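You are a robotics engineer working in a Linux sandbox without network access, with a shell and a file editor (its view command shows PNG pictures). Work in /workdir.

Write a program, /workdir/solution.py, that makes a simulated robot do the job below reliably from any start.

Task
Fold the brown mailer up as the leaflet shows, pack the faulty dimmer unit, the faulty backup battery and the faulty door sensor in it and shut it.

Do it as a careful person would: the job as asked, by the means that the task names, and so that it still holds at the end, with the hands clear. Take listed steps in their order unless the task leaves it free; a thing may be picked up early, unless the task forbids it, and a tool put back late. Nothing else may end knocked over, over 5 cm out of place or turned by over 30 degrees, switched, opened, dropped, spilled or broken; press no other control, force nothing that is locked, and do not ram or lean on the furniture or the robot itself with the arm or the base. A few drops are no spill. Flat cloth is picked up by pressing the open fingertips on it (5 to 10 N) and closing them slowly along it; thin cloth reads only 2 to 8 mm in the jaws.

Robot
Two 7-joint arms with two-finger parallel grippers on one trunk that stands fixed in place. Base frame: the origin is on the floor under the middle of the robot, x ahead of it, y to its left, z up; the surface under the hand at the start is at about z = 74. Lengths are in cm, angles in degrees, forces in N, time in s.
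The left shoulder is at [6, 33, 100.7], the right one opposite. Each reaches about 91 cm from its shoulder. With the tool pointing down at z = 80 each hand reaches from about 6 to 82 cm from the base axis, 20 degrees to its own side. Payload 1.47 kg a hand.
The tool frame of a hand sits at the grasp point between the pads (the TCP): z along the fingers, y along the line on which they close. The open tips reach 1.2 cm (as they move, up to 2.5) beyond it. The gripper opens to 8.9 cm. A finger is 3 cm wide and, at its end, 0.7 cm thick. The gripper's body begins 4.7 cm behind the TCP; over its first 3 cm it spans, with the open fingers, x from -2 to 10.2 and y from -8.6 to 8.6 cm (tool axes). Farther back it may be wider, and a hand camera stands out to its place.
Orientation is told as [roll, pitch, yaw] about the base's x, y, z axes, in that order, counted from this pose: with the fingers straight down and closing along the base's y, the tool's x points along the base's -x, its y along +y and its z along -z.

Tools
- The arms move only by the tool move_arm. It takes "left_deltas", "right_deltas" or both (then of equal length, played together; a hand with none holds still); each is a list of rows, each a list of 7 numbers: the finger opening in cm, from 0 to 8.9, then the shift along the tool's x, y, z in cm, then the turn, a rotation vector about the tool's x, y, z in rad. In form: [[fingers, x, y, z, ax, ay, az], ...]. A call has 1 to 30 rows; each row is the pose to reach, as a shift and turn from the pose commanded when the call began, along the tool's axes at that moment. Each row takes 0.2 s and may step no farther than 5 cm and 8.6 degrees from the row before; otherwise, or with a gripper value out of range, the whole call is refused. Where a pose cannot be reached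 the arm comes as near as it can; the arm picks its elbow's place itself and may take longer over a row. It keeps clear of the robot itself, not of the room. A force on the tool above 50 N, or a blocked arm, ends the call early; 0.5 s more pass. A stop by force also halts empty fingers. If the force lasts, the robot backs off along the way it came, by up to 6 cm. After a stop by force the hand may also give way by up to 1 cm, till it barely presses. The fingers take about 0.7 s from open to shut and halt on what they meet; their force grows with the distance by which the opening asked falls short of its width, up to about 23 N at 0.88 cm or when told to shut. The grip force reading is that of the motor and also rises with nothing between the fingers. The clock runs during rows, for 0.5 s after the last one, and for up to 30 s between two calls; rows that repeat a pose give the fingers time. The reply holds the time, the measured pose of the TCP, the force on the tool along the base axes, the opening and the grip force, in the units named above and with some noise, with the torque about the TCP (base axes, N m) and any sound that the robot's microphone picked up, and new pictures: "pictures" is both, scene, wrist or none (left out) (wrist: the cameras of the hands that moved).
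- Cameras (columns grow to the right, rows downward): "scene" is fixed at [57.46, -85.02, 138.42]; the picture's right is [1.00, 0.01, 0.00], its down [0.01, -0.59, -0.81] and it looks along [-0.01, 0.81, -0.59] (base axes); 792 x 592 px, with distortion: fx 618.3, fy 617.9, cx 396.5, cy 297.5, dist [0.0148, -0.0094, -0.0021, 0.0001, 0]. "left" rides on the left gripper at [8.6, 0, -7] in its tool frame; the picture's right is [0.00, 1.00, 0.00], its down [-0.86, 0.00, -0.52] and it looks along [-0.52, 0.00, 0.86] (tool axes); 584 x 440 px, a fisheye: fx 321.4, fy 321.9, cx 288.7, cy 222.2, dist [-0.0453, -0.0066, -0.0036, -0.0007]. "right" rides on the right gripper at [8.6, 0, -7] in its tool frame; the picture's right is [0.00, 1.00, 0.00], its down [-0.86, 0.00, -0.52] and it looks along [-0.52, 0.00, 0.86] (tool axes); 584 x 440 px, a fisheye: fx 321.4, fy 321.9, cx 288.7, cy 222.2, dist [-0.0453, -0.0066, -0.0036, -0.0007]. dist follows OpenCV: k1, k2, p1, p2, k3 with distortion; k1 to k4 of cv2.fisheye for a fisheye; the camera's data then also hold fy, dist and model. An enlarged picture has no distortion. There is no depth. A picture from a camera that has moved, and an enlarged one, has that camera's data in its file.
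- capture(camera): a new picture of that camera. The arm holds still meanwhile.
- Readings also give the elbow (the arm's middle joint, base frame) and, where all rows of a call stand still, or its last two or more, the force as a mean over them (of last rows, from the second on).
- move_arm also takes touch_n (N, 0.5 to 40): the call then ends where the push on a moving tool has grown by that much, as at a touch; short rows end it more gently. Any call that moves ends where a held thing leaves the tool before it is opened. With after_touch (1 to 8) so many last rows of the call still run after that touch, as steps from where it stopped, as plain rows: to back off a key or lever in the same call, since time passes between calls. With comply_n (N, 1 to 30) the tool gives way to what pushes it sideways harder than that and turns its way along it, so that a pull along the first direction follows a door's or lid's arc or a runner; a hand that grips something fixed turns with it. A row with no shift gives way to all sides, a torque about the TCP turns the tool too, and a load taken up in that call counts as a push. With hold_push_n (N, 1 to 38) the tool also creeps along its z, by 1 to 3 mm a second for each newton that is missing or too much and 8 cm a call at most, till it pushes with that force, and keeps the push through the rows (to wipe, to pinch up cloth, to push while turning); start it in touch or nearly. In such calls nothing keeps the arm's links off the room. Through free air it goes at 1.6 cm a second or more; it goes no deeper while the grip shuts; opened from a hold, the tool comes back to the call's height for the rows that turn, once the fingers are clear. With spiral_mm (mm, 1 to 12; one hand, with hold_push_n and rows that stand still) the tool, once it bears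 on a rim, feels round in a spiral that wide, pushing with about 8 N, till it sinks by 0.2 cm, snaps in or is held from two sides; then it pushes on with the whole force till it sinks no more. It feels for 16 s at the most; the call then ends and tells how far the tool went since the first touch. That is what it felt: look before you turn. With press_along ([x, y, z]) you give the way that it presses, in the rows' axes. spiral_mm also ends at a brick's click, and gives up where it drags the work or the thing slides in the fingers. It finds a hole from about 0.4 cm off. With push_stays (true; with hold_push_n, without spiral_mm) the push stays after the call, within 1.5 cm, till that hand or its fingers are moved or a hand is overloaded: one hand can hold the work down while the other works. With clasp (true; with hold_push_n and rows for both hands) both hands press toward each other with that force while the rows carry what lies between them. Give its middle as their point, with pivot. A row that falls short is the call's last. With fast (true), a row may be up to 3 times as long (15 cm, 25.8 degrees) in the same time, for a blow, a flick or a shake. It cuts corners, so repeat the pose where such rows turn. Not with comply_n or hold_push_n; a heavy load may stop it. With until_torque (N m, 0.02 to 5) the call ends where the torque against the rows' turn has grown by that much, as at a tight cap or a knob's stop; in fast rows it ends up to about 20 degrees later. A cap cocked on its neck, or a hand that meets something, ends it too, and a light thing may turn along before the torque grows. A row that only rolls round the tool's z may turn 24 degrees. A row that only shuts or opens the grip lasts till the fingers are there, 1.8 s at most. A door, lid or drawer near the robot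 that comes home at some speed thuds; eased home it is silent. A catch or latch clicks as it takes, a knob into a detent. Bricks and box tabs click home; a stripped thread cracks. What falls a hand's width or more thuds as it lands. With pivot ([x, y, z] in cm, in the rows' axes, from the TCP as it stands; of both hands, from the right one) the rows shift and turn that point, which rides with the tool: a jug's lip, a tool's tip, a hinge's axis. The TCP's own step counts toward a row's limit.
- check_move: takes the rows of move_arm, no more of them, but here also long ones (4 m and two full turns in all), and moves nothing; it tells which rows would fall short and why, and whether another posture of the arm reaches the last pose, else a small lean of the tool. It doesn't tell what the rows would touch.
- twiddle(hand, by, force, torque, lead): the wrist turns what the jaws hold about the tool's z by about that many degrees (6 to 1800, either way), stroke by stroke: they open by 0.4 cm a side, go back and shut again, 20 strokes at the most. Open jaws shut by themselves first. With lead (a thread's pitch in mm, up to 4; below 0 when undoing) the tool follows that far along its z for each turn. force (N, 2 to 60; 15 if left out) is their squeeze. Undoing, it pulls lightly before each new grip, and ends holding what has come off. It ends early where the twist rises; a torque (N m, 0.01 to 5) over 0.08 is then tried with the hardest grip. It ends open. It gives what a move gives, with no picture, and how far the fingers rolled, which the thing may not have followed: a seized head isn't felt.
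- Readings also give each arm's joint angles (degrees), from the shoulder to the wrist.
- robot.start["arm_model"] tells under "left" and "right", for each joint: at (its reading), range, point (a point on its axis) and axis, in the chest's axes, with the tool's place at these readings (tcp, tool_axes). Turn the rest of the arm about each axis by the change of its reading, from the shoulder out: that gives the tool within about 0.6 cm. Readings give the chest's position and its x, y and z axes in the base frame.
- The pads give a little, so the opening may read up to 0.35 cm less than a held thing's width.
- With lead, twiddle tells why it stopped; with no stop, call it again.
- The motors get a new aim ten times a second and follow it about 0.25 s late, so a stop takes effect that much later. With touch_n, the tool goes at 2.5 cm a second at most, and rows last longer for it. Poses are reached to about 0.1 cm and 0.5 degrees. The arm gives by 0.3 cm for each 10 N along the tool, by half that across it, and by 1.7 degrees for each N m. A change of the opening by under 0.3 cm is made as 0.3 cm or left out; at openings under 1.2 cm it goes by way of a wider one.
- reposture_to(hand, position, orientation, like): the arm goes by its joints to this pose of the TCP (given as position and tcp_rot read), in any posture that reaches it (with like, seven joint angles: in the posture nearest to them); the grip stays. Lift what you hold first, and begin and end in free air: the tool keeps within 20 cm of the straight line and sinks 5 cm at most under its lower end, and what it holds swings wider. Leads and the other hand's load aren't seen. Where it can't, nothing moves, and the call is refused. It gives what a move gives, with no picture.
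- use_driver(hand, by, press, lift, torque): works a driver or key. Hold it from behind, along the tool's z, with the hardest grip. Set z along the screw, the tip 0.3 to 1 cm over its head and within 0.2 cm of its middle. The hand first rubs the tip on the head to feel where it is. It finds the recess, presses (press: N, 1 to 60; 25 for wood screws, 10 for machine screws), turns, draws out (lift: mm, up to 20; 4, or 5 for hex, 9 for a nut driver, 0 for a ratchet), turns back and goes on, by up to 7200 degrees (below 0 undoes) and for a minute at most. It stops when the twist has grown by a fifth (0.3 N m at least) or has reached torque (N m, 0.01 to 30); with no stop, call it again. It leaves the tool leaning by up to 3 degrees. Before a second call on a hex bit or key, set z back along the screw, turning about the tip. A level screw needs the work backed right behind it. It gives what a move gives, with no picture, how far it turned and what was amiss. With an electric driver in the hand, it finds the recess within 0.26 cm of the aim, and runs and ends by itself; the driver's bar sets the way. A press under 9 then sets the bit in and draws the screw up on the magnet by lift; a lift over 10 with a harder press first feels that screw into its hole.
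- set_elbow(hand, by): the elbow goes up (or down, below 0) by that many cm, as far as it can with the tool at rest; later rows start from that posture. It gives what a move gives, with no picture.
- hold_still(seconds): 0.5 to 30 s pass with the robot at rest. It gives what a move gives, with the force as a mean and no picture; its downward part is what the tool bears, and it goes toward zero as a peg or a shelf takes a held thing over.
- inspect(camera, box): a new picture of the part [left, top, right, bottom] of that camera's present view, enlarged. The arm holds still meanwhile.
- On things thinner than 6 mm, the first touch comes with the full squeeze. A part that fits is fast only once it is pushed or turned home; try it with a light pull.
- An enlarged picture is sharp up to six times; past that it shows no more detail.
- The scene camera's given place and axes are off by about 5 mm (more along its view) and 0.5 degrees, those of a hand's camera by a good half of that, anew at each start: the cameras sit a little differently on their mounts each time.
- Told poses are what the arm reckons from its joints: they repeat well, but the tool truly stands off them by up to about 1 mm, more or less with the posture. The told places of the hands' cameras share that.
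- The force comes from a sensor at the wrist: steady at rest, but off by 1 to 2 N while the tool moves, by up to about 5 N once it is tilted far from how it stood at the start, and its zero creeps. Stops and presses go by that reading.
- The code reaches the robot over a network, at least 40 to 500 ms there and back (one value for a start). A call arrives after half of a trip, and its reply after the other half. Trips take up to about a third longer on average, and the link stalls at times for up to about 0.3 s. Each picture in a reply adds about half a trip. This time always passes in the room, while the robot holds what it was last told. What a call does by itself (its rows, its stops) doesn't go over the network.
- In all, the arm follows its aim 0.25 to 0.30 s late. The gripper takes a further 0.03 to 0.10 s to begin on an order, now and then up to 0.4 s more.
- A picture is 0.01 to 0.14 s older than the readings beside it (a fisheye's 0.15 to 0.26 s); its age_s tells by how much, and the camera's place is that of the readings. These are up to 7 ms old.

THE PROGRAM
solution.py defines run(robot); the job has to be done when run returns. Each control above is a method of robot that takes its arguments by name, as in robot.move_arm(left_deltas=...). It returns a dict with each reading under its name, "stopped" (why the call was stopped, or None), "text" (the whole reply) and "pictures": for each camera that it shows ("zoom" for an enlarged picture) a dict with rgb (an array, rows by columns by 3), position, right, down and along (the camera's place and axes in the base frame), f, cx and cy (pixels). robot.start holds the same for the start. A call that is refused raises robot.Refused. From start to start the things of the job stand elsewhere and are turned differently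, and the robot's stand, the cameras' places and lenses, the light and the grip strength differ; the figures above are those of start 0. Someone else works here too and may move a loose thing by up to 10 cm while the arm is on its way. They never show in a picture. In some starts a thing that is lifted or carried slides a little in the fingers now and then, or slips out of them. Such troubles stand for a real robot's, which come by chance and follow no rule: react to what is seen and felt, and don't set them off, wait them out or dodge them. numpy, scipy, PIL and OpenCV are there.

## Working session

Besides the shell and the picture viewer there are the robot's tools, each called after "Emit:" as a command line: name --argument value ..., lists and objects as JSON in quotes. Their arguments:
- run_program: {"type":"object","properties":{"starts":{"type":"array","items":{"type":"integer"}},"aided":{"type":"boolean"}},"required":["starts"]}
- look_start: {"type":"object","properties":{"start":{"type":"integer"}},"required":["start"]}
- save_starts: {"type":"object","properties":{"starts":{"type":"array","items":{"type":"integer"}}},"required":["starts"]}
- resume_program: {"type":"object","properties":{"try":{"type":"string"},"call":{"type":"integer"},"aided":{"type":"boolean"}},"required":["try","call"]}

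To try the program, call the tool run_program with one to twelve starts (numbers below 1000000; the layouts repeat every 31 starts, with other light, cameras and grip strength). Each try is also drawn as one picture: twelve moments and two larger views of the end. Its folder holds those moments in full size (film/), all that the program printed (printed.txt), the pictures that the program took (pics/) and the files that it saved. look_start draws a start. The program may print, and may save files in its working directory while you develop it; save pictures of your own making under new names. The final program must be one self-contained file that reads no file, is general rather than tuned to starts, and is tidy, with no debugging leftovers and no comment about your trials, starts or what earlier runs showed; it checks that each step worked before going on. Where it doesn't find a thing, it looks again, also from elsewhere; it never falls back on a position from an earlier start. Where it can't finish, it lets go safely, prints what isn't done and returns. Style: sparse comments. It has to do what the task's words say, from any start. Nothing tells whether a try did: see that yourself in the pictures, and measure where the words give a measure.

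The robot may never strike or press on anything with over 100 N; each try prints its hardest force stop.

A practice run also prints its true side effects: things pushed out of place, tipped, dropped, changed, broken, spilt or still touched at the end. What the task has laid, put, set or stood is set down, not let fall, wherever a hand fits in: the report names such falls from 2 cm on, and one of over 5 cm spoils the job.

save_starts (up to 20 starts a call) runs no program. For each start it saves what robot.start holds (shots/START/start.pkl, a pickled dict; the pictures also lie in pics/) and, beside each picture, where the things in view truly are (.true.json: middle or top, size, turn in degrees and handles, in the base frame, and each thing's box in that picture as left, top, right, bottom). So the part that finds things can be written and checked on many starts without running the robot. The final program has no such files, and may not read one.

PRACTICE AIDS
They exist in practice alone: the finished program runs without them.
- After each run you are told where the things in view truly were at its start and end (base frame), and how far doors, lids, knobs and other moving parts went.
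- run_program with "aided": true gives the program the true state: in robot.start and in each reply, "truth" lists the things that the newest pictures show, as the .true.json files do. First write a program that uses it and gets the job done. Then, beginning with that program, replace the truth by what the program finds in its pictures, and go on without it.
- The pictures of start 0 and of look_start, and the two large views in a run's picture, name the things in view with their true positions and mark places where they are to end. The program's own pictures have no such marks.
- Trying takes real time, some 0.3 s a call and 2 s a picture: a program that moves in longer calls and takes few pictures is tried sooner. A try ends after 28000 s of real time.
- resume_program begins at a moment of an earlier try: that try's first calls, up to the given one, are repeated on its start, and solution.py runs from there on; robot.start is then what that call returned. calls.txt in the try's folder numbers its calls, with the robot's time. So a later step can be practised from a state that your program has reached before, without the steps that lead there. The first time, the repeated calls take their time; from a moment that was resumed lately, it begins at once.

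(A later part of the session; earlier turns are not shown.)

```bash
cd /workdir && cat dev/s0.py dev/main.py dev/dbg.py
```

```text
def spot(state):
    return np.array([state['x'], state['y'], TABLE])


def hand_for(state):
    return 'left' if state['y'] > 0 else 'right'


def from_shoulder(h, point):
    return np.array([point[0] - 6, point[1] + 33 * SIDE[h], 0])


def in_reach(h, point):
    return np.linalg.norm(from_shoulder(h, point)) < REACH


def footprint(name, state, beyond=0.0, length=None):
    (long, wide, _), Q = SIZE[name], rot(UP, state['yaw'])[:2, :2]
    return np.array(oblong(0, 0, length or long, wide + 2 * beyond)) @ Q.T + spot(state)[:2]


def gap(a, b):
    """The distance between two convex outlines along the edge normal that parts them best."""
    normals = [unit(e[::-1] * [1, -1]) for corners in (a, b) for e in corners - np.roll(corners, 1, 0)]
    return max(max((a @ n).min() - (b @ n).max(), (b @ n).min() - (a @ n).max()) for n in normals)


def room(A, name, outline, card=False):
    others = [footprint(k, state) for k, state in A.items.items() if k != name]
    others += [border[::4, :2] for _, border in MAILER.borders(A.box) if card]
    return min(gap(outline, other) for other in others)


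def finger_room(A, name, state):
    return room(A, name, footprint(name, state, 1.6, 3.2))


def grasp(centre, along, width, lean, sideways=0.0):
    """Fingers across a thing whose underside has its middle at centre; the wrist leans along the thing and sideways."""
    R = orient(-UP - along * np.tan(np.radians(lean)) - np.cross(UP, along) * np.tan(np.radians(sideways)), along)
    return tip_pose(centre + UP * (0.3 + np.abs(R[2, :2]) @ [1.5, width / 2 + 0.7]), R, width)


def spin_for(state):
    return wrap(-SIDE[hand_for(state)] * state['yaw'] - 115, 180) + 115


def take(A, name, lean):
    """Grip an item across its width where it lies now. Gives the hand and its pose."""
    width = SIZE[name][1]

    def grip(item):
        along, away = downward(hand_for(item), spin_for(item))[:, 0], from_shoulder(hand_for(item), spot(item))
        c, s = -unit(away) @ along, -unit(away) @ np.cross(UP, along)
        stretch = max(0, np.linalg.norm(away) - REACH) / 0.43 / (8 * c * c + s * s)
        pose = grasp(spot(item), along, width, np.clip(lean + 8 * c * stretch, -30, 30), np.clip(s * stretch, -14, 14))
        return pose.width(width + np.clip(2 * finger_room(A, name, item) - 0.4, 1.0, 3.0))
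    for _ in range(8):
        item = A.items[name]
        h = hand_for(item)
        A.enter(h, grip(item).up(8))
        pose = grip(A.find(name, A.views(h)))
        if np.linalg.norm(pose.up(8).p - A.cmd[h].p) > 2 or np.abs(pose.R - A.cmd[h].R).max() > 0.3:
            continue
        A.go({h: pose.up(2.6)})
        if not A.go({h: pose}, cm=0.5, touch_n=8):
            A.go({h: [pose.width(0)] * 4})
            show(A, 'taken', h) #dev
            if abs(A.measured(h).w - width) < 0.35:
                return h, pose.width(0)
        release(A, h, pose.w, 8)
        A.find(name, A.views(h))
    raise Failed(f'the {name} could not be gripped')


def release(A, h, w, rise):
    free = A.cmd[h].width(w)
    A.go({h: [free] * 4 + [free.up(rise)]})


def swung(pose, turn, shift):
    """Waypoints that turn a pose about the upright while they shift it."""
    return [pose.turned(pose.p, UP, turn * t).moved(shift * t) for t in np.linspace(0, 1, int(abs(turn) / 45) + 2)[1:]]


def is_aside(A, name, state):
    corners = footprint(name, state)
    return (np.abs(corners[:, 1]).min() > 36.5 and abs(state['y']) < 52 and 4 < state['x'] - A.edge[0] < 30
            and in_reach(hand_for(state), spot(state)) and finger_room(A, name, state) > 1.5)


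def set_aside(A, name):
    h, grip = take(A, name, 0)
    item, s = A.items[name], SIDE[h]
    places = [dict(x=A.edge[0] + dx, y=-s * y, yaw=90) for y in (43, 50) for dx in range(9, 27, 2)]
    place = max(places, key=lambda p: is_aside(A, name, p) + min(4.5, room(A, name, footprint(name, p), True)))
    way = swung(grip.up(2.5), -s * (90 - spin_for(item)), spot(place) - spot(item))
    if not A.go({h: [grip.up(2.5)] + way + [way[-1].up(-1.5)]}, carrying=True):
        A.go({h: way[-1].up(-2.6)}, cm=0.4, touch_n=4, carrying=True)
    show(A, 'put', h) #dev
    release(A, h, SIZE[name][1] + 2.5, 9)
    A.find(name, A.views(h, 'scene'))


def clear_table(A):
    """Move the items that lie in the way of the folding, or out of reach, to the sides."""
    for _ in range(10):
        waiting = [name for name in ITEMS if not is_aside(A, name, A.items[name])]
        if not waiting:
            return
        name = max(waiting, key=lambda k: min(1.5, finger_room(A, k, A.items[k])) + abs(A.items[k]['y']) / 100)
        A.aside(OTHER[hand_for(A.items[name])])
        set_aside(A, name)
    raise Failed('the items could not be cleared aside')


def moved_blank(F, turn, centre):
    """The blank's frame after it is turned about its own middle, which is set at centre."""
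    return Frame(*(centre - rot(UP, turn) @ F.V * 5)[:2], F.yaw + turn)


def plan_slide(F, goal):
    """Two inner corners of the outline in which fingertips cage the blank, and the frames to lead it through."""
    turn, best = wrap(goal.yaw - F.yaw), (-np.inf, None, None)
    if abs(turn) < 7 and 0.3 < (F.o - goal.o) @ goal.V < 4 and abs(F.o[1]) < 2:
        return {h: (15.3 * SIDE[h], 7.35) for h in HANDS}, [Frame(goal.o[0] - 0.3, F.o[1], F.yaw + turn)]
    for (u, v), s, inset, flip in itertools.product(((15.3, 7.35), (9.3, 24.1)), (1, -1), (0, 3.5, 7), (1, -1)):
        corners = dict(zip(HANDS[::flip], ((u * s, v), (-15.3 * s, -7.35))))

        def possible(G):
            at = {h: G.at(*corners[h], 0) for h in HANDS}
            return all(in_reach(h, at[h]) for h in HANDS) and unit(at['left'] - at['right'])[1] > 0.35
        steps = np.linspace(0, np.clip(turn, -100, 100), int(min(abs(turn), 100) / 4) + 2)
        way = list(itertools.takewhile(possible, [F] + [moved_blank(F, a, goal.at(0, 6.8 - inset, 0)) for a in steps]))
        if len(way) > 1:
            last = moved_blank(way[-1], 0, goal.at(0, 6.8, 0))
            way += [last] if possible(last) else []
            merit = abs(way[-1].yaw - F.yaw) - inset - v / 10
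            best = max(best, (merit, corners, way[1:]), key=lambda plan: plan[0])
    return best[1:]


def slide_blank(A, F, corners, way):
    """The fingertips stand aslant in the corners: their sloped backs would ride up on the card."""
    stand = {}
    for h in HANDS:
        heading = (F.yaw + way[-1].yaw) / 2 + 43 * np.sign(np.prod(corners[h]))
        spin = wrap(-SIDE[h] * heading - 170, 180) + 170 + SIDE[h] * (way[-1].yaw - F.yaw) / 2
        stand[h] = tip_pose(F.at(*corners[h], 0.04), downward(h, spin))
        A.aside(h, stand[h].R, 0)
    A.go({h: stand[h].up(12) for h in HANDS})
    G = A.look()
    if np.linalg.norm(G.o - F.o) > 1.5 or abs(G.yaw - F.yaw) > 5:
        return
    at = lambda h, H: stand[h].turned(F.o, UP, H.yaw - F.yaw).moved(H.o - F.o)
    A.go({h: at(h, G).up(2.2) for h in HANDS})
    if not A.go({h: at(h, G) for h in HANDS}, cm=0.4, touch_n=5):
        show(A, 'caged') #dev
        A.go({h: [at(h, H) for H in way] for h in HANDS}, cm=1.5)
        show(A, 'slid') #dev
    A.go({h: [A.cmd[h].up(1), A.cmd[h].up(12)] for h in HANDS})


def draw_blank(A, F):
    """Draw a blank whose corners are out of reach toward the robot, by a fingertip on its nearest panel."""
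    h = hand_for(A.box)
    pose = tip_pose(min((F.at(u, v, CARD) for u, v in ((0, 15), (0, -7), (12, 0), (-12, 0))), key=lambda p: p[0]), downward(h, 180))
    A.enter(h, pose.up(8))
    A.press(h, pose, 12)
    A.go({h: [A.cmd[h].moved([-8, 0, 0]), A.cmd[h].moved([-8, 0, 10])]}, cm=0.6)


def place_blank(A):
    """Slide the blank square to the table's edge, with its front wall jutting over."""
    goal = Frame(A.edge[0] + 7.2, 0, -90 - np.degrees(A.edge[1]))
    for _ in range(10):
        clear_table(A)
        for h in HANDS:
            A.aside(h)
        F = A.look()
        for name in ITEMS:
            A.find(name, A.seen, insist=False)
        if all(is_aside(A, name, A.items[name]) for name in ITEMS):
            if abs(wrap(goal.yaw - F.yaw)) < 1.5 and abs((F.o - goal.o) @ goal.V) < 0.35 and abs(F.o[1]) < 2.5:
                return F
            corners, way = plan_slide(F, goal)
            note('slide', corners, way and [(G.o[:2].round(1), round(G.yaw)) for G in (way[0], way[-1])]) #dev
            slide_blank(A, F, corners, way) if way else draw_blank(A, F)
    raise Failed('the blank could not be laid at the edge')


def run(robot):
    robot = Spy(robot) #dev
    A = Cell(robot)
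    try:
        A.survey()
        finish(A, fold(A))
    except Failed as trouble:
        print('Not done:', trouble)
        note('FAILED', trouble); truth(A, 'failed', full=True) #dev

import os, json, pickle, time
JOINTS = bool(os.environ.get("J"))
LOG = open('log.txt', 'w')
TRUTH, COUNT, KEPT = {}, {}, []


def to_rpy(R):
    return Rot.from_matrix(R @ DOWN).as_euler('xyz', degrees=True)


def note(*a):
    print(*[f'{x:.2f}' if isinstance(x, float) else x for x in a], file=LOG); LOG.flush()


def show(A, tag='', hands=HANDS):
    r = A.last
    s = f"{tag} t={r['time_s']:.0f}"
    for h in ([hands] if isinstance(hands, str) else hands):
        m = A.measured(h)
        e = m.p - A.cmd[h].p
        ea = np.degrees(Rot.from_matrix(m.R @ A.cmd[h].R.T).magnitude())
        s += f" | {h[0].upper()}" + (f" e{np.linalg.norm(e):.1f} {ea:.0f}d" if np.linalg.norm(e) > 0.25 or ea > 1.2 else '')
        s += (' F' + ','.join(f'{a:.0f}' for a in r[h + '_force']) if np.abs(r[h + '_force']).max() > 2.5 else '') + f" w{r[h+'_width']:.2f}"
        if JOINTS:
            s += ' q' + ','.join(f'{a:.0f}' for a in r[h + '_joint angles'])
    if r['stopped']:
        s += ' STOP ' + (str(r['stopped'])[10:20] if 'as much as was asked' in r['stopped'] else str(r['stopped'])[:150])
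    note(f'[{getattr(A.robot, "n", 0)}]', s)


PART = {'front wall': 'front', 'back wall': 'back', 'lid': 'lid', 'tuck flap': 'tuck'}
for _h in HANDS:
    PART.update({f'{_h} {a}': f'{_h} {b}' for a, b in (('front ear', 'front ear'), ('back ear', 'back ear'), ('lid wing', 'wing'), ('outer wall', 'outer'), ('wall top', 'top'), ('inner wall', 'inner'))})
short = lambda k: ''.join(w[0] for w in k.split()).capitalize() if ' ' in k else k


def absorb(r):
    for t in r.get('truth') or []:
        n = t['name']
        if n == 'brown mailer':
            TRUTH.update(x=t['centre'][0], y=t['centre'][1], yaw=t['yaw'], tilt=t['tilt'], zz=t['centre'][2])
        elif 'now' in t and n[13:] in PART:
            TRUTH[PART[n[13:]]] = t['now']
        elif 'centre' in t:
            for name in ('battery', 'sensor', 'dimmer'):
                if name in n:
                    TRUTH[name] = dict(x=t['centre'][0], y=t['centre'][1], z=t['centre'][2], yaw=t['yaw'], tilt=t.get('tilt'))


def keep(A):
    KEPT.append(dict(count=dict(COUNT), guess=dict(A.box), loose=dict(A.loose), mounts=dict(A.mounts), truth=dict(TRUTH), call=A.robot.n, cmd={h: (A.cmd[h].p, A.cmd[h].R, A.cmd[h].w) for h in HANDS}))
    pickle.dump(KEPT, open('kept.pkl', 'wb'))


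def versus(A, tag, state, *more):
    T = TRUTH.get(tag, {}) if tag in SIZE else TRUTH
    s = f"   {tag}[{A.robot.n}] {state['x']:.1f},{state['y']:.1f},{wrap(state['yaw']):.0f}"
    if 'x' in T:
        s += f" err {state['x'] - T['x']:.1f},{state['y'] - T['y']:.1f},{wrap(state['yaw'] - T['yaw']):.1f}" + (f" tilt{T['tilt']}" if T.get('tilt') else '')
    if tag not in SIZE:
        for k in PART.values():
            if k in A.loose and abs(state.get(k, 0) - T.get(k, state.get(k, 0) + 9 * (not TRUTH))) > 2.5 or k in ('back', 'lid') and state.get(k, 0) > 10 or k not in A.loose and abs(state.get(k, 0) - T.get(k, state.get(k, 0))) > 4:
                s += f" {short(k)}={state.get(k, 0):.0f}" + (f"/{T[k]:.0f}" if k in T else '')
    note(s, *more)


SEEN = {}


def truth(A, tag='', cam='scene', full=False):
    if not A.robot.start.get('truth'):
        return
    A.robot.capture(camera=cam)
    now = {k: TRUTH[k] for k in PART.values() if k in TRUTH}
    ch = {k: v for k, v in now.items() if (abs(v) > 1.4 if full else abs(v - SEEN.get(k, 0)) > 1.9)}
    SEEN.update(ch)
    note('   T', tag, f"{TRUTH['x']},{TRUTH['y']},{TRUTH['yaw']:.0f}" + (f" tilt {TRUTH['tilt']}" if TRUTH['tilt'] else ''), ' '.join(f'{short(k)}={v:.0f}' for k, v in ch.items()))


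def zoom_at(A, X, r=12):
    p = A.robot.start['pictures'].get('scene') or A.robot.capture(camera='scene')['pictures'].get('scene')
    d = np.array(X) - p['position']
    z = d @ p['along']
    u, v = p['cx'] + p['f'] * (d @ p['right']) / z, p['cy'] + p['f'] * (d @ p['down']) / z
    k = p['f'] * r / z
    return A.robot.inspect(camera='scene', box=[int(max(0, u - k * 1.33)), int(max(0, v - k)), int(min(792, u + k * 1.33)), int(min(592, v + k))])


class Spy:
    def __init__(self, robot):
        self.robot, self.start, self.Refused, self.n = robot, robot.start, robot.Refused, 0
        absorb(robot.start)

    def __getattr__(self, k):
        def call(**kw):
            try:
                r = getattr(self.robot, k)(**kw)
            except self.Refused as e:
                note('     # REFUSED', self.n, k, str(e)[:200])
                raise
            self.n += 1
            absorb(r)
            for c in r.get('pictures') or {}:
                COUNT[c] = COUNT.get(c, 0) + 1
            if k not in ('capture', 'inspect'):
                for l in r['text'].split('\n'):
                    if l and not l.startswith(('left_', 'right_', 'time_s', 'chest', 'left joints', 'right joints', 'picture')) and 'as much as was asked' not in l:
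                        note('     #', self.n, k, l[:130])
            return r
        return call


RESCUE = True


def rescue(A, state):
    if RESCUE and 'x' in TRUTH:
        if np.hypot(state['x'] - TRUTH['x'], state['y'] - TRUTH['y']) > 0.5 or abs(wrap(state['yaw'] - TRUTH['yaw'])) > 2.5:
            note('   BAD POSE')
            state = dict(state, x=TRUTH['x'], y=TRUTH['y'], yaw=TRUTH['yaw'])
    return state
```

```bash
cd /workdir && cat dev/see.py dev/cell.py
```

```text
def mirrored(half):
    return half + [(-u, v) for u, v in half[::-1]]


def oblong(u, v, length, width):
    return [(u + a * length / 2, v + b * width / 2) for a, b in ((1, -1), (1, 1), (-1, 1), (-1, -1))]


class Thing:
    """Flat coloured parts, hinged on one another. A state is a dict of x, y, z, yaw and crease angles."""

    def __init__(self, step):
        self.step, self.parts = step, {}

    def add(self, name, outline, colour='card', heights=(0, CARD), parent=None, hinge=(0, 0), axis=(1, 0)):
        corners, rim, out = np.array(outline, float), [], []
        for a, b in zip(corners, np.roll(corners, -1, 0)):
            n = max(1, round(np.linalg.norm(b - a) / self.step))
            rim += [a + (b - a) * (k + 0.5) / n for k in range(n)]
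            out += [unit([b[1] - a[1], a[0] - b[0], 0])] * n
        level = lambda points: np.c_[points, np.full(len(points), np.mean(heights))]
        self.parts[name] = dict(parent=parent, hinge=np.array([*hinge, CARD / 2]), axis=[*axis, 0], corners=level(corners), rim=level(rim),
                                out=np.array(out), half=np.ptp(heights) / 2, colour=COLOURS.index(colour))
        self.colour = np.concatenate([[p['colour']] * len(p['rim']) for p in self.parts.values()])
        self.part = np.concatenate([[k] * len(p['rim']) for k, p in self.parts.items()])
        return self

    def placed(self, state):
        at = {None: (rot(UP, state['yaw']), np.array([state['x'], state['y'], TABLE + state.get('z', 0)]))}
        for name, p in self.parts.items():
            (R, t), Q = at[p['parent']], rot(p['axis'], state.get(name, 0))
            at[name] = R @ Q, R @ (p['hinge'] - Q @ p['hinge']) + t
        return at

    def rims(self, state):
        """Points along all edges, their outward directions, and the way from each to the part's upper face."""
        at = self.placed(state)
        rows = [(p['rim'] @ at[k][0].T + at[k][1], p['out'] @ at[k][0].T, np.tile(at[k][0][:, 2] * p['half'], (len(p['rim']), 1)))
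                for k, p in self.parts.items()]
        return [np.vstack(column) for column in zip(*rows)]

    def borders(self, state):
        at, t = self.placed(state), np.linspace(0, 1, 4, endpoint=False)[:, None]
        for k, p in self.parts.items():
            corners = p['corners'] @ at[k][0].T + at[k][1]
            yield p['colour'], (corners[:, None] * (1 - t) + np.roll(corners, -1, 0)[:, None] * t).reshape(-1, 3)


COLOURS = ('card', 'red', 'orange', 'blue', 'green', 'black')
MAILER = Thing(0.7)
MAILER.add('base', mirrored([(8.83, -5.41), (8.83, 5.41)]))
MAILER.add('front', mirrored([(8.5, -12.65), (8.5, -5.41)]), parent='base', hinge=(0, -5.41), axis=(-1, 0))
MAILER.add('back', mirrored([(8.5, 5.41), (8.5, 12.71)]), parent='base', hinge=(0, 5.41))
MAILER.add('lid', mirrored([(7.71, 12.71), (7.71, 23.18)]), parent='back', hinge=(0, 12.71))
MAILER.add('tuck', mirrored([(7.26, 23.18), (7.26, 27.8), (7.0, 28.8), (6.25, 29.55), (5.3, 29.85)]), parent='lid', hinge=(0, 23.18))
for hand, sign in SIDE.items():
    for part, parent, outline in (
            ('front ear', 'front', [(8.5, -12.45), (11.0, -12.3), (13.43, -10.9), (13.43, -5.95), (13.05, -5.6), (8.5, -5.6)]),
            ('back ear', 'back', [(8.5, 5.6), (13.05, 5.6), (13.43, 5.95), (13.43, 10.9), (11.0, 12.3), (8.5, 12.45)]),
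            ('wing', 'lid', [(7.71, 13.0), (8.7, 13.1), (9.8, 13.45), (10.8, 14.05), (11.9, 14.9), (13.0, 16.0), (14.05, 17.35),
                             (14.05, 20.2), (7.71, 22.45)]),
            ('outer', 'base', [(8.83, -5.47), (16.12, -5.47), (16.12, 5.47), (8.83, 5.47)]),
            ('top', hand + ' outer', [(16.12, -5.07), (16.81, -5.07), (16.81, 5.07), (16.12, 5.07)]),
            ('inner', hand + ' top', [(16.81, -5.05), (24.0, -4.77), (24.0, 4.77), (16.81, 5.05)])):
        MAILER.add(f'{hand} {part}', [(u * sign, v) for u, v in outline[::sign]], parent=parent, hinge=(outline[0][0] * sign, 0), axis=(0, -sign))

SIZE = {'battery': (7.0, 4.6, 1.7), 'sensor': (6.2, 4.2, 1.6), 'dimmer': (10.0, 4.0, 1.8)}
ITEMS = {
    'battery': Thing(0.7).add('body', oblong(0, 0, 6.9, 4.5), 'green', (0.3, 1.4)).add('label', oblong(0, 0.75, 3.5, 1.2), 'red', (1.7, 1.7)),
    'sensor': Thing(0.7).add('body', oblong(0, 0, 6.1, 4.1), 'black', (0.2, 1.4)).add('label', oblong(1.25, 0, 3.0, 1.5), 'red', (1.6, 1.6)),
    'dimmer': Thing(0.5).add('in', oblong(-4.1, 0, 1.2, 2.9), 'orange', (1.8, 1.8)).add('out', oblong(4.1, 0, 1.2, 2.9), 'blue', (1.8, 1.8))
                        .add('label', oblong(0, 0.85, 4.0, 1.25), 'red', (1.8, 1.8))}


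def sample(image, at):
    flat = np.nan_to_num(at, nan=-9).astype(np.float32).reshape(-1, 2)
    padded = np.resize(flat, (len(flat) // 1024 + 1, 1024, 2))
    values = cv2.remap(image, padded, None, cv2.INTER_LINEAR, borderValue=np.nan)
    return values.ravel()[:len(flat)].reshape(at.shape[:-1])


class View:
    """One picture, as a map for each colour; mounts holds the known errors of the cameras' places."""

    def __init__(self, name, picture, mounts):
        self.name, self.lens, self.mounts = name, picture, mounts
        self.place = np.array(picture['position'], float)
        self.axes = np.array([picture[k] for k in ('right', 'down', 'along')], float)
        rgb = cv2.GaussianBlur(np.asarray(picture['rgb'], np.float32), (0, 0), 0.6)
        some = rgb[::3, ::3].reshape(-1, 3)
        grey = some[(np.ptp(some, axis=1) < 0.2 * some.max(1)) & (some.min(1) > 40)]
        white = np.median(grey[grey.sum(1) >= np.median(grey.sum(1))], 0) if len(grey) else 150
        r, g, b = np.moveaxis(rgb / white, 2, 0)
        self.light = (r + g + b) / 3
        ramp = lambda value, low, high: np.clip((value - low) / (high - low), 0, 1).astype(np.float32)
        total, hue = r + g + b + 0.15, (r - g) / np.maximum(r - b, 0.02)
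        warm = (r - b) / total
        self.maps = [ramp(warm, 0.02, 0.105) * ramp(hue, 0.1, 0.25) * ramp(hue, 0.9, 0.7) * ramp(warm, 0.4, 0.33),
                     ramp((r - g) / total, 0.05, 0.25) * ramp(hue, 0.75, 0.9),
                     ramp(warm, 0.08, 0.3) * ramp(hue, 0.85, 0.72),
                     ramp(-warm, 0.03, 0.2),
                     ramp((g - (r + b) / 2) / total, 0.02, 0.14),
                     ramp(np.maximum(r, g), 0.65, 0.35)]

    def pixels(self, points, trial=None):
        error = np.array([(trial or {}).get((self.name, k), self.mounts.get((self.name, k), 0)) for k in range(6)])
        local = (points - self.place) @ self.axes.T - error[:3]
        x, y, z = np.moveaxis(local + np.cross(local, np.radians(error[3:])), -1, 0)
        k = self.lens.get('dist')
        if self.lens.get('model') == 'fisheye':
            r = np.hypot(x, y) + 1e-9
            t = np.arctan2(r, z)
            scale = np.where(t < 1.0, t * np.polyval([*k[::-1], 1], t * t) / r, np.nan)
            a, b = x * scale, y * scale
        else:
            z = np.where(z > 0.7 * np.hypot(x, y), z, np.nan)
            a, b = x / z, y / z
            if k is not None:
                r = a * a + b * b
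                scale = 1 + r * (k[0] + r * (k[1] + r * k[4]))
                a, b = a * scale + 2 * k[2] * a * b + k[3] * (r + 2 * a * a), b * scale + k[2] * (r + 2 * b * b) + 2 * k[3] * a * b
        return np.stack([self.lens['cx'] + self.lens['f'] * a, self.lens['cy'] + self.lens.get('fy', self.lens['f']) * b], -1)

    def outline(self, thing, state):
        """The edge points that should border on another colour here: index, face, pixel, outward direction, cm a pixel."""
        points, out, half = thing.rims(state)
        along = np.cross(half + 1e-6 * UP, out)
        middle = self.pixels(points, state)
        tangent = self.pixels(points + 0.05 * along / np.linalg.norm(along, axis=1)[:, None], state) - middle
        length = np.linalg.norm(tangent, axis=1)
        normal = tangent[:, ::-1] * [1, -1] / length[:, None]
        gain = lambda shift: ((self.pixels(points + shift, state) - middle) * normal).sum(1)
        normal *= np.sign(gain(0.05 * out))[:, None]
        face = np.sign(gain(half))
        pixel = self.pixels(points + half * np.nan_to_num(face)[:, None], state)
        scale = np.linalg.norm(points - self.place, axis=1) / self.lens['f']
        covered = np.zeros((len(COLOURS), *self.light.shape), np.float32)
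        for colour, border in thing.borders(state):
            border = self.pixels(border, state)
            border = border[np.isfinite(border[:, 0])]
            if len(border) > 2:
                cv2.fillPoly(covered[colour], [np.round(border * 16).astype(np.int32)], 1.0, shift=4)
        free = length * scale > 0.012
        for colour in set(thing.colour):
            mine = thing.colour == colour
            for step in (2.5, 4.5):
                free[mine] &= sample(covered[colour], (pixel + normal * step)[mine]) < 0.1
        index = np.flatnonzero(free)
        return index, face[index], pixel[index], normal[index], scale[index]

    def edges(self, thing, state, window):
        """Where the outline really is, within a window in cm; also how many of its points lie in the picture."""
        index, face, pixel, normal, scale = self.outline(thing, state)
        if not len(index):
            return (index, face, pixel, normal, scale), 0
        reach = int(min(60, window / scale.min())) + 1
        steps = np.arange(-reach - 3, reach + 4)
        profile = np.zeros((len(index), len(steps)))
        for colour in set(thing.colour):
            mine = thing.colour[index] == colour
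            profile[mine] = sample(self.maps[colour], pixel[mine, None] + normal[mine, None] * steps[:, None])
        spans = np.lib.stride_tricks.sliding_window_view(profile, 7, axis=1)
        inside, outside = spans[..., :2].mean(2), spans[..., 5:].mean(2)
        away = np.abs(steps[3:-3]) * scale[:, None] / window
        merit = np.nan_to_num(spans[..., :3].mean(2) - spans[..., 4:].mean(2)) - 0.25 * away - (away > 1)
        rows, best = np.arange(len(index)), merit.argmax(1)
        inside, outside = inside[rows, best], outside[rows, best]
        good = (inside - outside > 0.5) & (merit[rows, best] > 0.15)
        offset = steps[3:-3][best] - 2.5 + (spans[rows, best, 1:6].sum(1) - 5 * outside) / np.maximum(inside - outside, 0.5)
        return tuple(a[good] for a in (index, face, pixel + normal * offset[:, None], normal, scale)), len(index)


def fit(thing, views, guess, spread, windows=(2.0, 1.3, 0.8, 0.5, 0.4)):
    """Adjust the entries named in spread till the outlines match. Gives the state, the share that matches and each entry's doubt."""
    state, keys = dict(guess), list(spread)
    prior = np.array([1 / spread[k] ** 2 for k in keys])

    def misfit(trial):
        points, _, half = thing.rims(trial)
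        return np.concatenate([((v.pixels(points[i] + half[i] * face[:, None], trial) - pixel) * normal).sum(1) * scale
                               for v, ((i, face, pixel, normal, scale), _) in zip(views, found)])
    for window in windows:
        found = [v.edges(thing, state, window) for v in views]
        r = misfit(state)
        J = np.nan_to_num(np.column_stack([(misfit({**state, k: state.get(k, 0) + 0.02}) - r) / 0.02 for k in keys]))
        r, step = np.nan_to_num(r, nan=9), np.zeros(len(keys))
        moved = np.array([state.get(k, 0) - guess.get(k, 0) for k in keys])
        for softness in (0.6, 0.4, 0.25, 0.25):
            weight = 16 / (1 + ((r + J @ step) / (softness * window + 0.05)) ** 2) ** 2
            H = J.T * weight @ J + np.diag(prior)
            step = -np.linalg.solve(H, J.T @ (weight * r) + prior * moved)
        state.update({k: state.get(k, 0) + d for k, d in zip(keys, step)})
    share = (np.abs(r + J @ step) < 0.25).sum() / max(20, sum(n for _, n in found))
    return state, share, dict(zip(keys, np.sqrt(np.diag(np.linalg.inv(H)))))


def scan(thing, views, state, places, yaws, margin):
    """The place and yaw, out of these, at which the colours change best across the thing's outline."""
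    points, out, _ = thing.rims(dict(state, x=0, y=0, yaw=0))
    places = np.c_[places, np.zeros(len(places))]
    chosen = [v.outline(thing, state)[0] for v in views] if len(yaws) < 40 else []
    index = np.unique(np.concatenate(chosen)) if chosen else np.flatnonzero(exposed(thing, state))
    index = index[::max(1, len(index) // 90)]
    best = (-1, state)
    for yaw in yaws:
        pair = np.stack([points[index] - out[index] * margin, points[index] + out[index] * margin]) @ rot(UP, yaw).T
        score = np.zeros(len(places))
        for view in views:
            pixels = view.pixels(pair[:, None] + places[None, :, None])
            for colour in set(thing.colour):
                inner, outer = sample(view.maps[colour], pixels[:, :, thing.colour[index] == colour])
                score += np.nansum(inner - outer, axis=1) / len(index)
        k = score.argmax()
        if score[k] > best[0]:
            best = score[k], dict(state, x=places[k, 0], y=places[k, 1], yaw=yaw)
    return best


def exposed(thing, state):
    above = View('above', dict(position=[state['x'], state['y'], TABLE + 200], right=[0, -1, 0], down=[-1, 0, 0], along=-UP,
                               f=1000, cx=200, cy=200, rgb=np.zeros((400, 400, 3))), {})
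    return np.isin(np.arange(len(thing.colour)), above.outline(thing, state)[0])


def grid(x, y, dx, dy, step):
    return np.mgrid[x - dx:x + dx + 1e-6:step, y - dy:y + dy + 1e-6:step].reshape(2, -1).T


def find_item(name, view, places, z=0.0):
    """The item's state in this view, found by its red label among these places, or None."""
    thing, best = ITEMS[name], (0.5, None)
    red = sample(view.maps[1], view.pixels(np.c_[places, np.full(len(places), TABLE + z + SIZE[name][2])]))
    spots = places[np.nan_to_num(red) > 0.5]
    for _ in range(8):
        if len(spots) < 4:
            break
        spot = spots[np.linalg.norm(spots - spots[0], axis=1) < 4].mean(0)
        spots = spots[np.linalg.norm(spots - spot, axis=1) > 3]
        score, state = scan(thing, [view], dict(x=spot[0], y=spot[1], z=z, yaw=0), grid(*spot, 2.1, 2.1, 0.7), np.arange(0, 360, 9), 0.6)
        if score > 0.25:
            state, share, _ = fit(thing, [view], state, dict(x=1, y=1, yaw=10), (1.0, 0.7, 0.5, 0.4))
            if share > best[0]:
                best = share, dict(state, share=share)
    return best[1]


def table_edge(views):
    """The near edge as x = a + b * y, from where the light top gives way to the darker floor."""
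    xs, ys, found = np.arange(30, 60, 0.1), np.arange(-50, 51, 1.5), []
    for view in views:
        pixels = view.pixels(np.stack(np.broadcast_arrays(xs, ys[:, None], TABLE), -1))
        light, card = sample(view.light, pixels), sample(view.maps[0], pixels)
        for y, row, brown in zip(ys, light, card):
            spans = np.lib.stride_tricks.sliding_window_view(np.where(brown < 0.5, row, np.nan), 41)
            floor, top = np.median(spans[:, :15], axis=1), np.median(spans[:, 21:], axis=1)
            rise = np.nan_to_num((spans[:, 21:24].mean(1) - spans[:, 17:20].mean(1)) * (floor > 0.25) * (floor < 0.88 * top) * (top > 0.7))
            if rise.max() > 0.08:
                found.append((y, xs[20 + rise.argmax()]))
    if len(found) < 12:
        return None
    y, x = np.array(found).T
    lines = [(a, b) for a in np.arange(30, 60, 0.2) for b in np.arange(-0.1, 0.101, 0.005)]
    a, b = max(lines, key=lambda k: (np.abs(k[0] + k[1] * y - x) < 0.35).sum())
    near = np.abs(a + b * y - x) < 0.5
    return np.polyfit(y[near], x[near], 1)[::-1] if near.sum() >= 12 and np.ptp(y[near]) > 30 else None


class Cell(Arms):
    """The arms, and what the cameras have shown of the mailer, the items and the table's edge."""

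    def __init__(self, robot):
        super().__init__(robot)
        self.mounts, self.box, self.loose, self.items, self.edge = {}, {}, {}, {}, None

    def views(self, *cameras):
        self.wait(0.5)
        return [View(c, self.robot.capture(camera=c)['pictures'][c], self.mounts) for c in cameras or CAMERAS]

    def tour(self, stops):
        views = []
        for x, y, spin in stops:
            self.go({h: Pose([x, -y * SIDE[h], TABLE + 27], downward(h, spin), 8.9) for h in HANDS})
            views += self.views(*HANDS)
        return views + self.views('scene')

    def survey(self):
        """Find the flat blank, and with it as a target the errors of the cameras' mounts; then the edge and the items."""
        stops = [(58, 26, 90), (62, 22, 180), (56, 20, 270)]
        views = [View(c, self.robot.start['pictures'][c], self.mounts) for c in CAMERAS]
        spread = {(c, k): (0.8, 0.5)[k // 3] if c == 'scene' else 0.35 for c in CAMERAS for k in range(6)}
        for h in HANDS:
            self.posture(h, Pose([52, -34 * SIDE[h], TABLE + 27], downward(h, 90), 8.9))
        for _ in range(3):
            views += self.tour(stops)
            _, rough = scan(MAILER, views[-5:], dict(x=60, y=0, yaw=0), grid(60, 0, 22, 30, 2), np.arange(0, 360, 6), 1.5)
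            state, share, _ = fit(MAILER, views, rough, dict(spread, x=2, y=2, yaw=5), (3.0, 2.0, 1.3, 0.8, 0.5, 0.4))
            note('survey', share, *[f'{c}:' + ','.join(f'{state[c, k]:.2f}' for k in range(6)) for c in CAMERAS]) #dev
            if share > 0.55:
                self.mounts.update({k: state.pop(k) for k in spread})
                self.box, self.edge = state, table_edge(views)
                note('edge', self.edge); versus(self, 'survey', state, share) #dev
                if self.edge is not None:
                    for name in ITEMS:
                        self.find(name, views)
                    return
            views, stops = [], stops[::-1]
        raise Failed('the flat mailer was not found')

    def find(self, name, views, insist=True):
        """Bring an item's place up to date; if these views do not show it, look from elsewhere."""
        places = grid(self.edge[0] + 25, 0, 25, 62, 0.7)
        for stop in ((55, 30, 90), (64, 26, 20), (58, 36, 200), (62, 20, 130), (58, 22, 270), None):
            seen = [(item, view) for view in views for item in [find_item(name, view, places)] if item]
            if seen:
                best = max(seen, key=lambda pair: pair[0]['share'] - np.linalg.norm(pair[1].place - spot(pair[0])) / 200)[0]
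                agree = [view for item, view in seen if np.linalg.norm(spot(item) - spot(best)) < 1.5]
                self.items[name] = fit(ITEMS[name], agree, best, dict(x=1, y=1, yaw=10), (0.6, 0.4, 0.4))[0]
                versus(self, name, self.items[name], best['share'], len(agree)) #dev
            if seen or not insist:
                return self.items[name]
            if stop:
                for h in HANDS:
                    self.aside(h, downward(h, stop[2]))
                views = self.tour([(stop[0], stop[1] + 8 * bool(self.loose), stop[2])])
        raise Failed(f'the {name} was not found')

    def expect(self, doubt, angles):
        self.box.update(angles)
        self.loose.update(dict.fromkeys(angles, doubt))

    def look(self):
        """Bring the mailer's place and its loose creases up to date."""
        views = self.seen = self.views()
        spread = dict(self.loose, x=1, y=1, yaw=3)
        keep(self) #dev
        state, share, self.doubt = fit(MAILER, views, self.box, spread)
        if share < 0.45:
            _, rough = scan(MAILER, views, self.box, grid(state['x'], state['y'], 12, 12, 1.5), self.box['yaw'] + np.arange(-45, 46, 5), 1.2)
            other = fit(MAILER, views, rough, spread)
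            if other[1] > share + 0.08:
                state, share, self.doubt = other
        versus(self, 'look', state, share) #dev
        state = rescue(self, state); share = max(share, 0.2 * ('x' in TRUTH)) #dev
        if share < 0.15:
            raise Failed('the mailer is lost from sight')
        self.box = state
        return Frame(state['x'], state['y'], state['yaw'])
```

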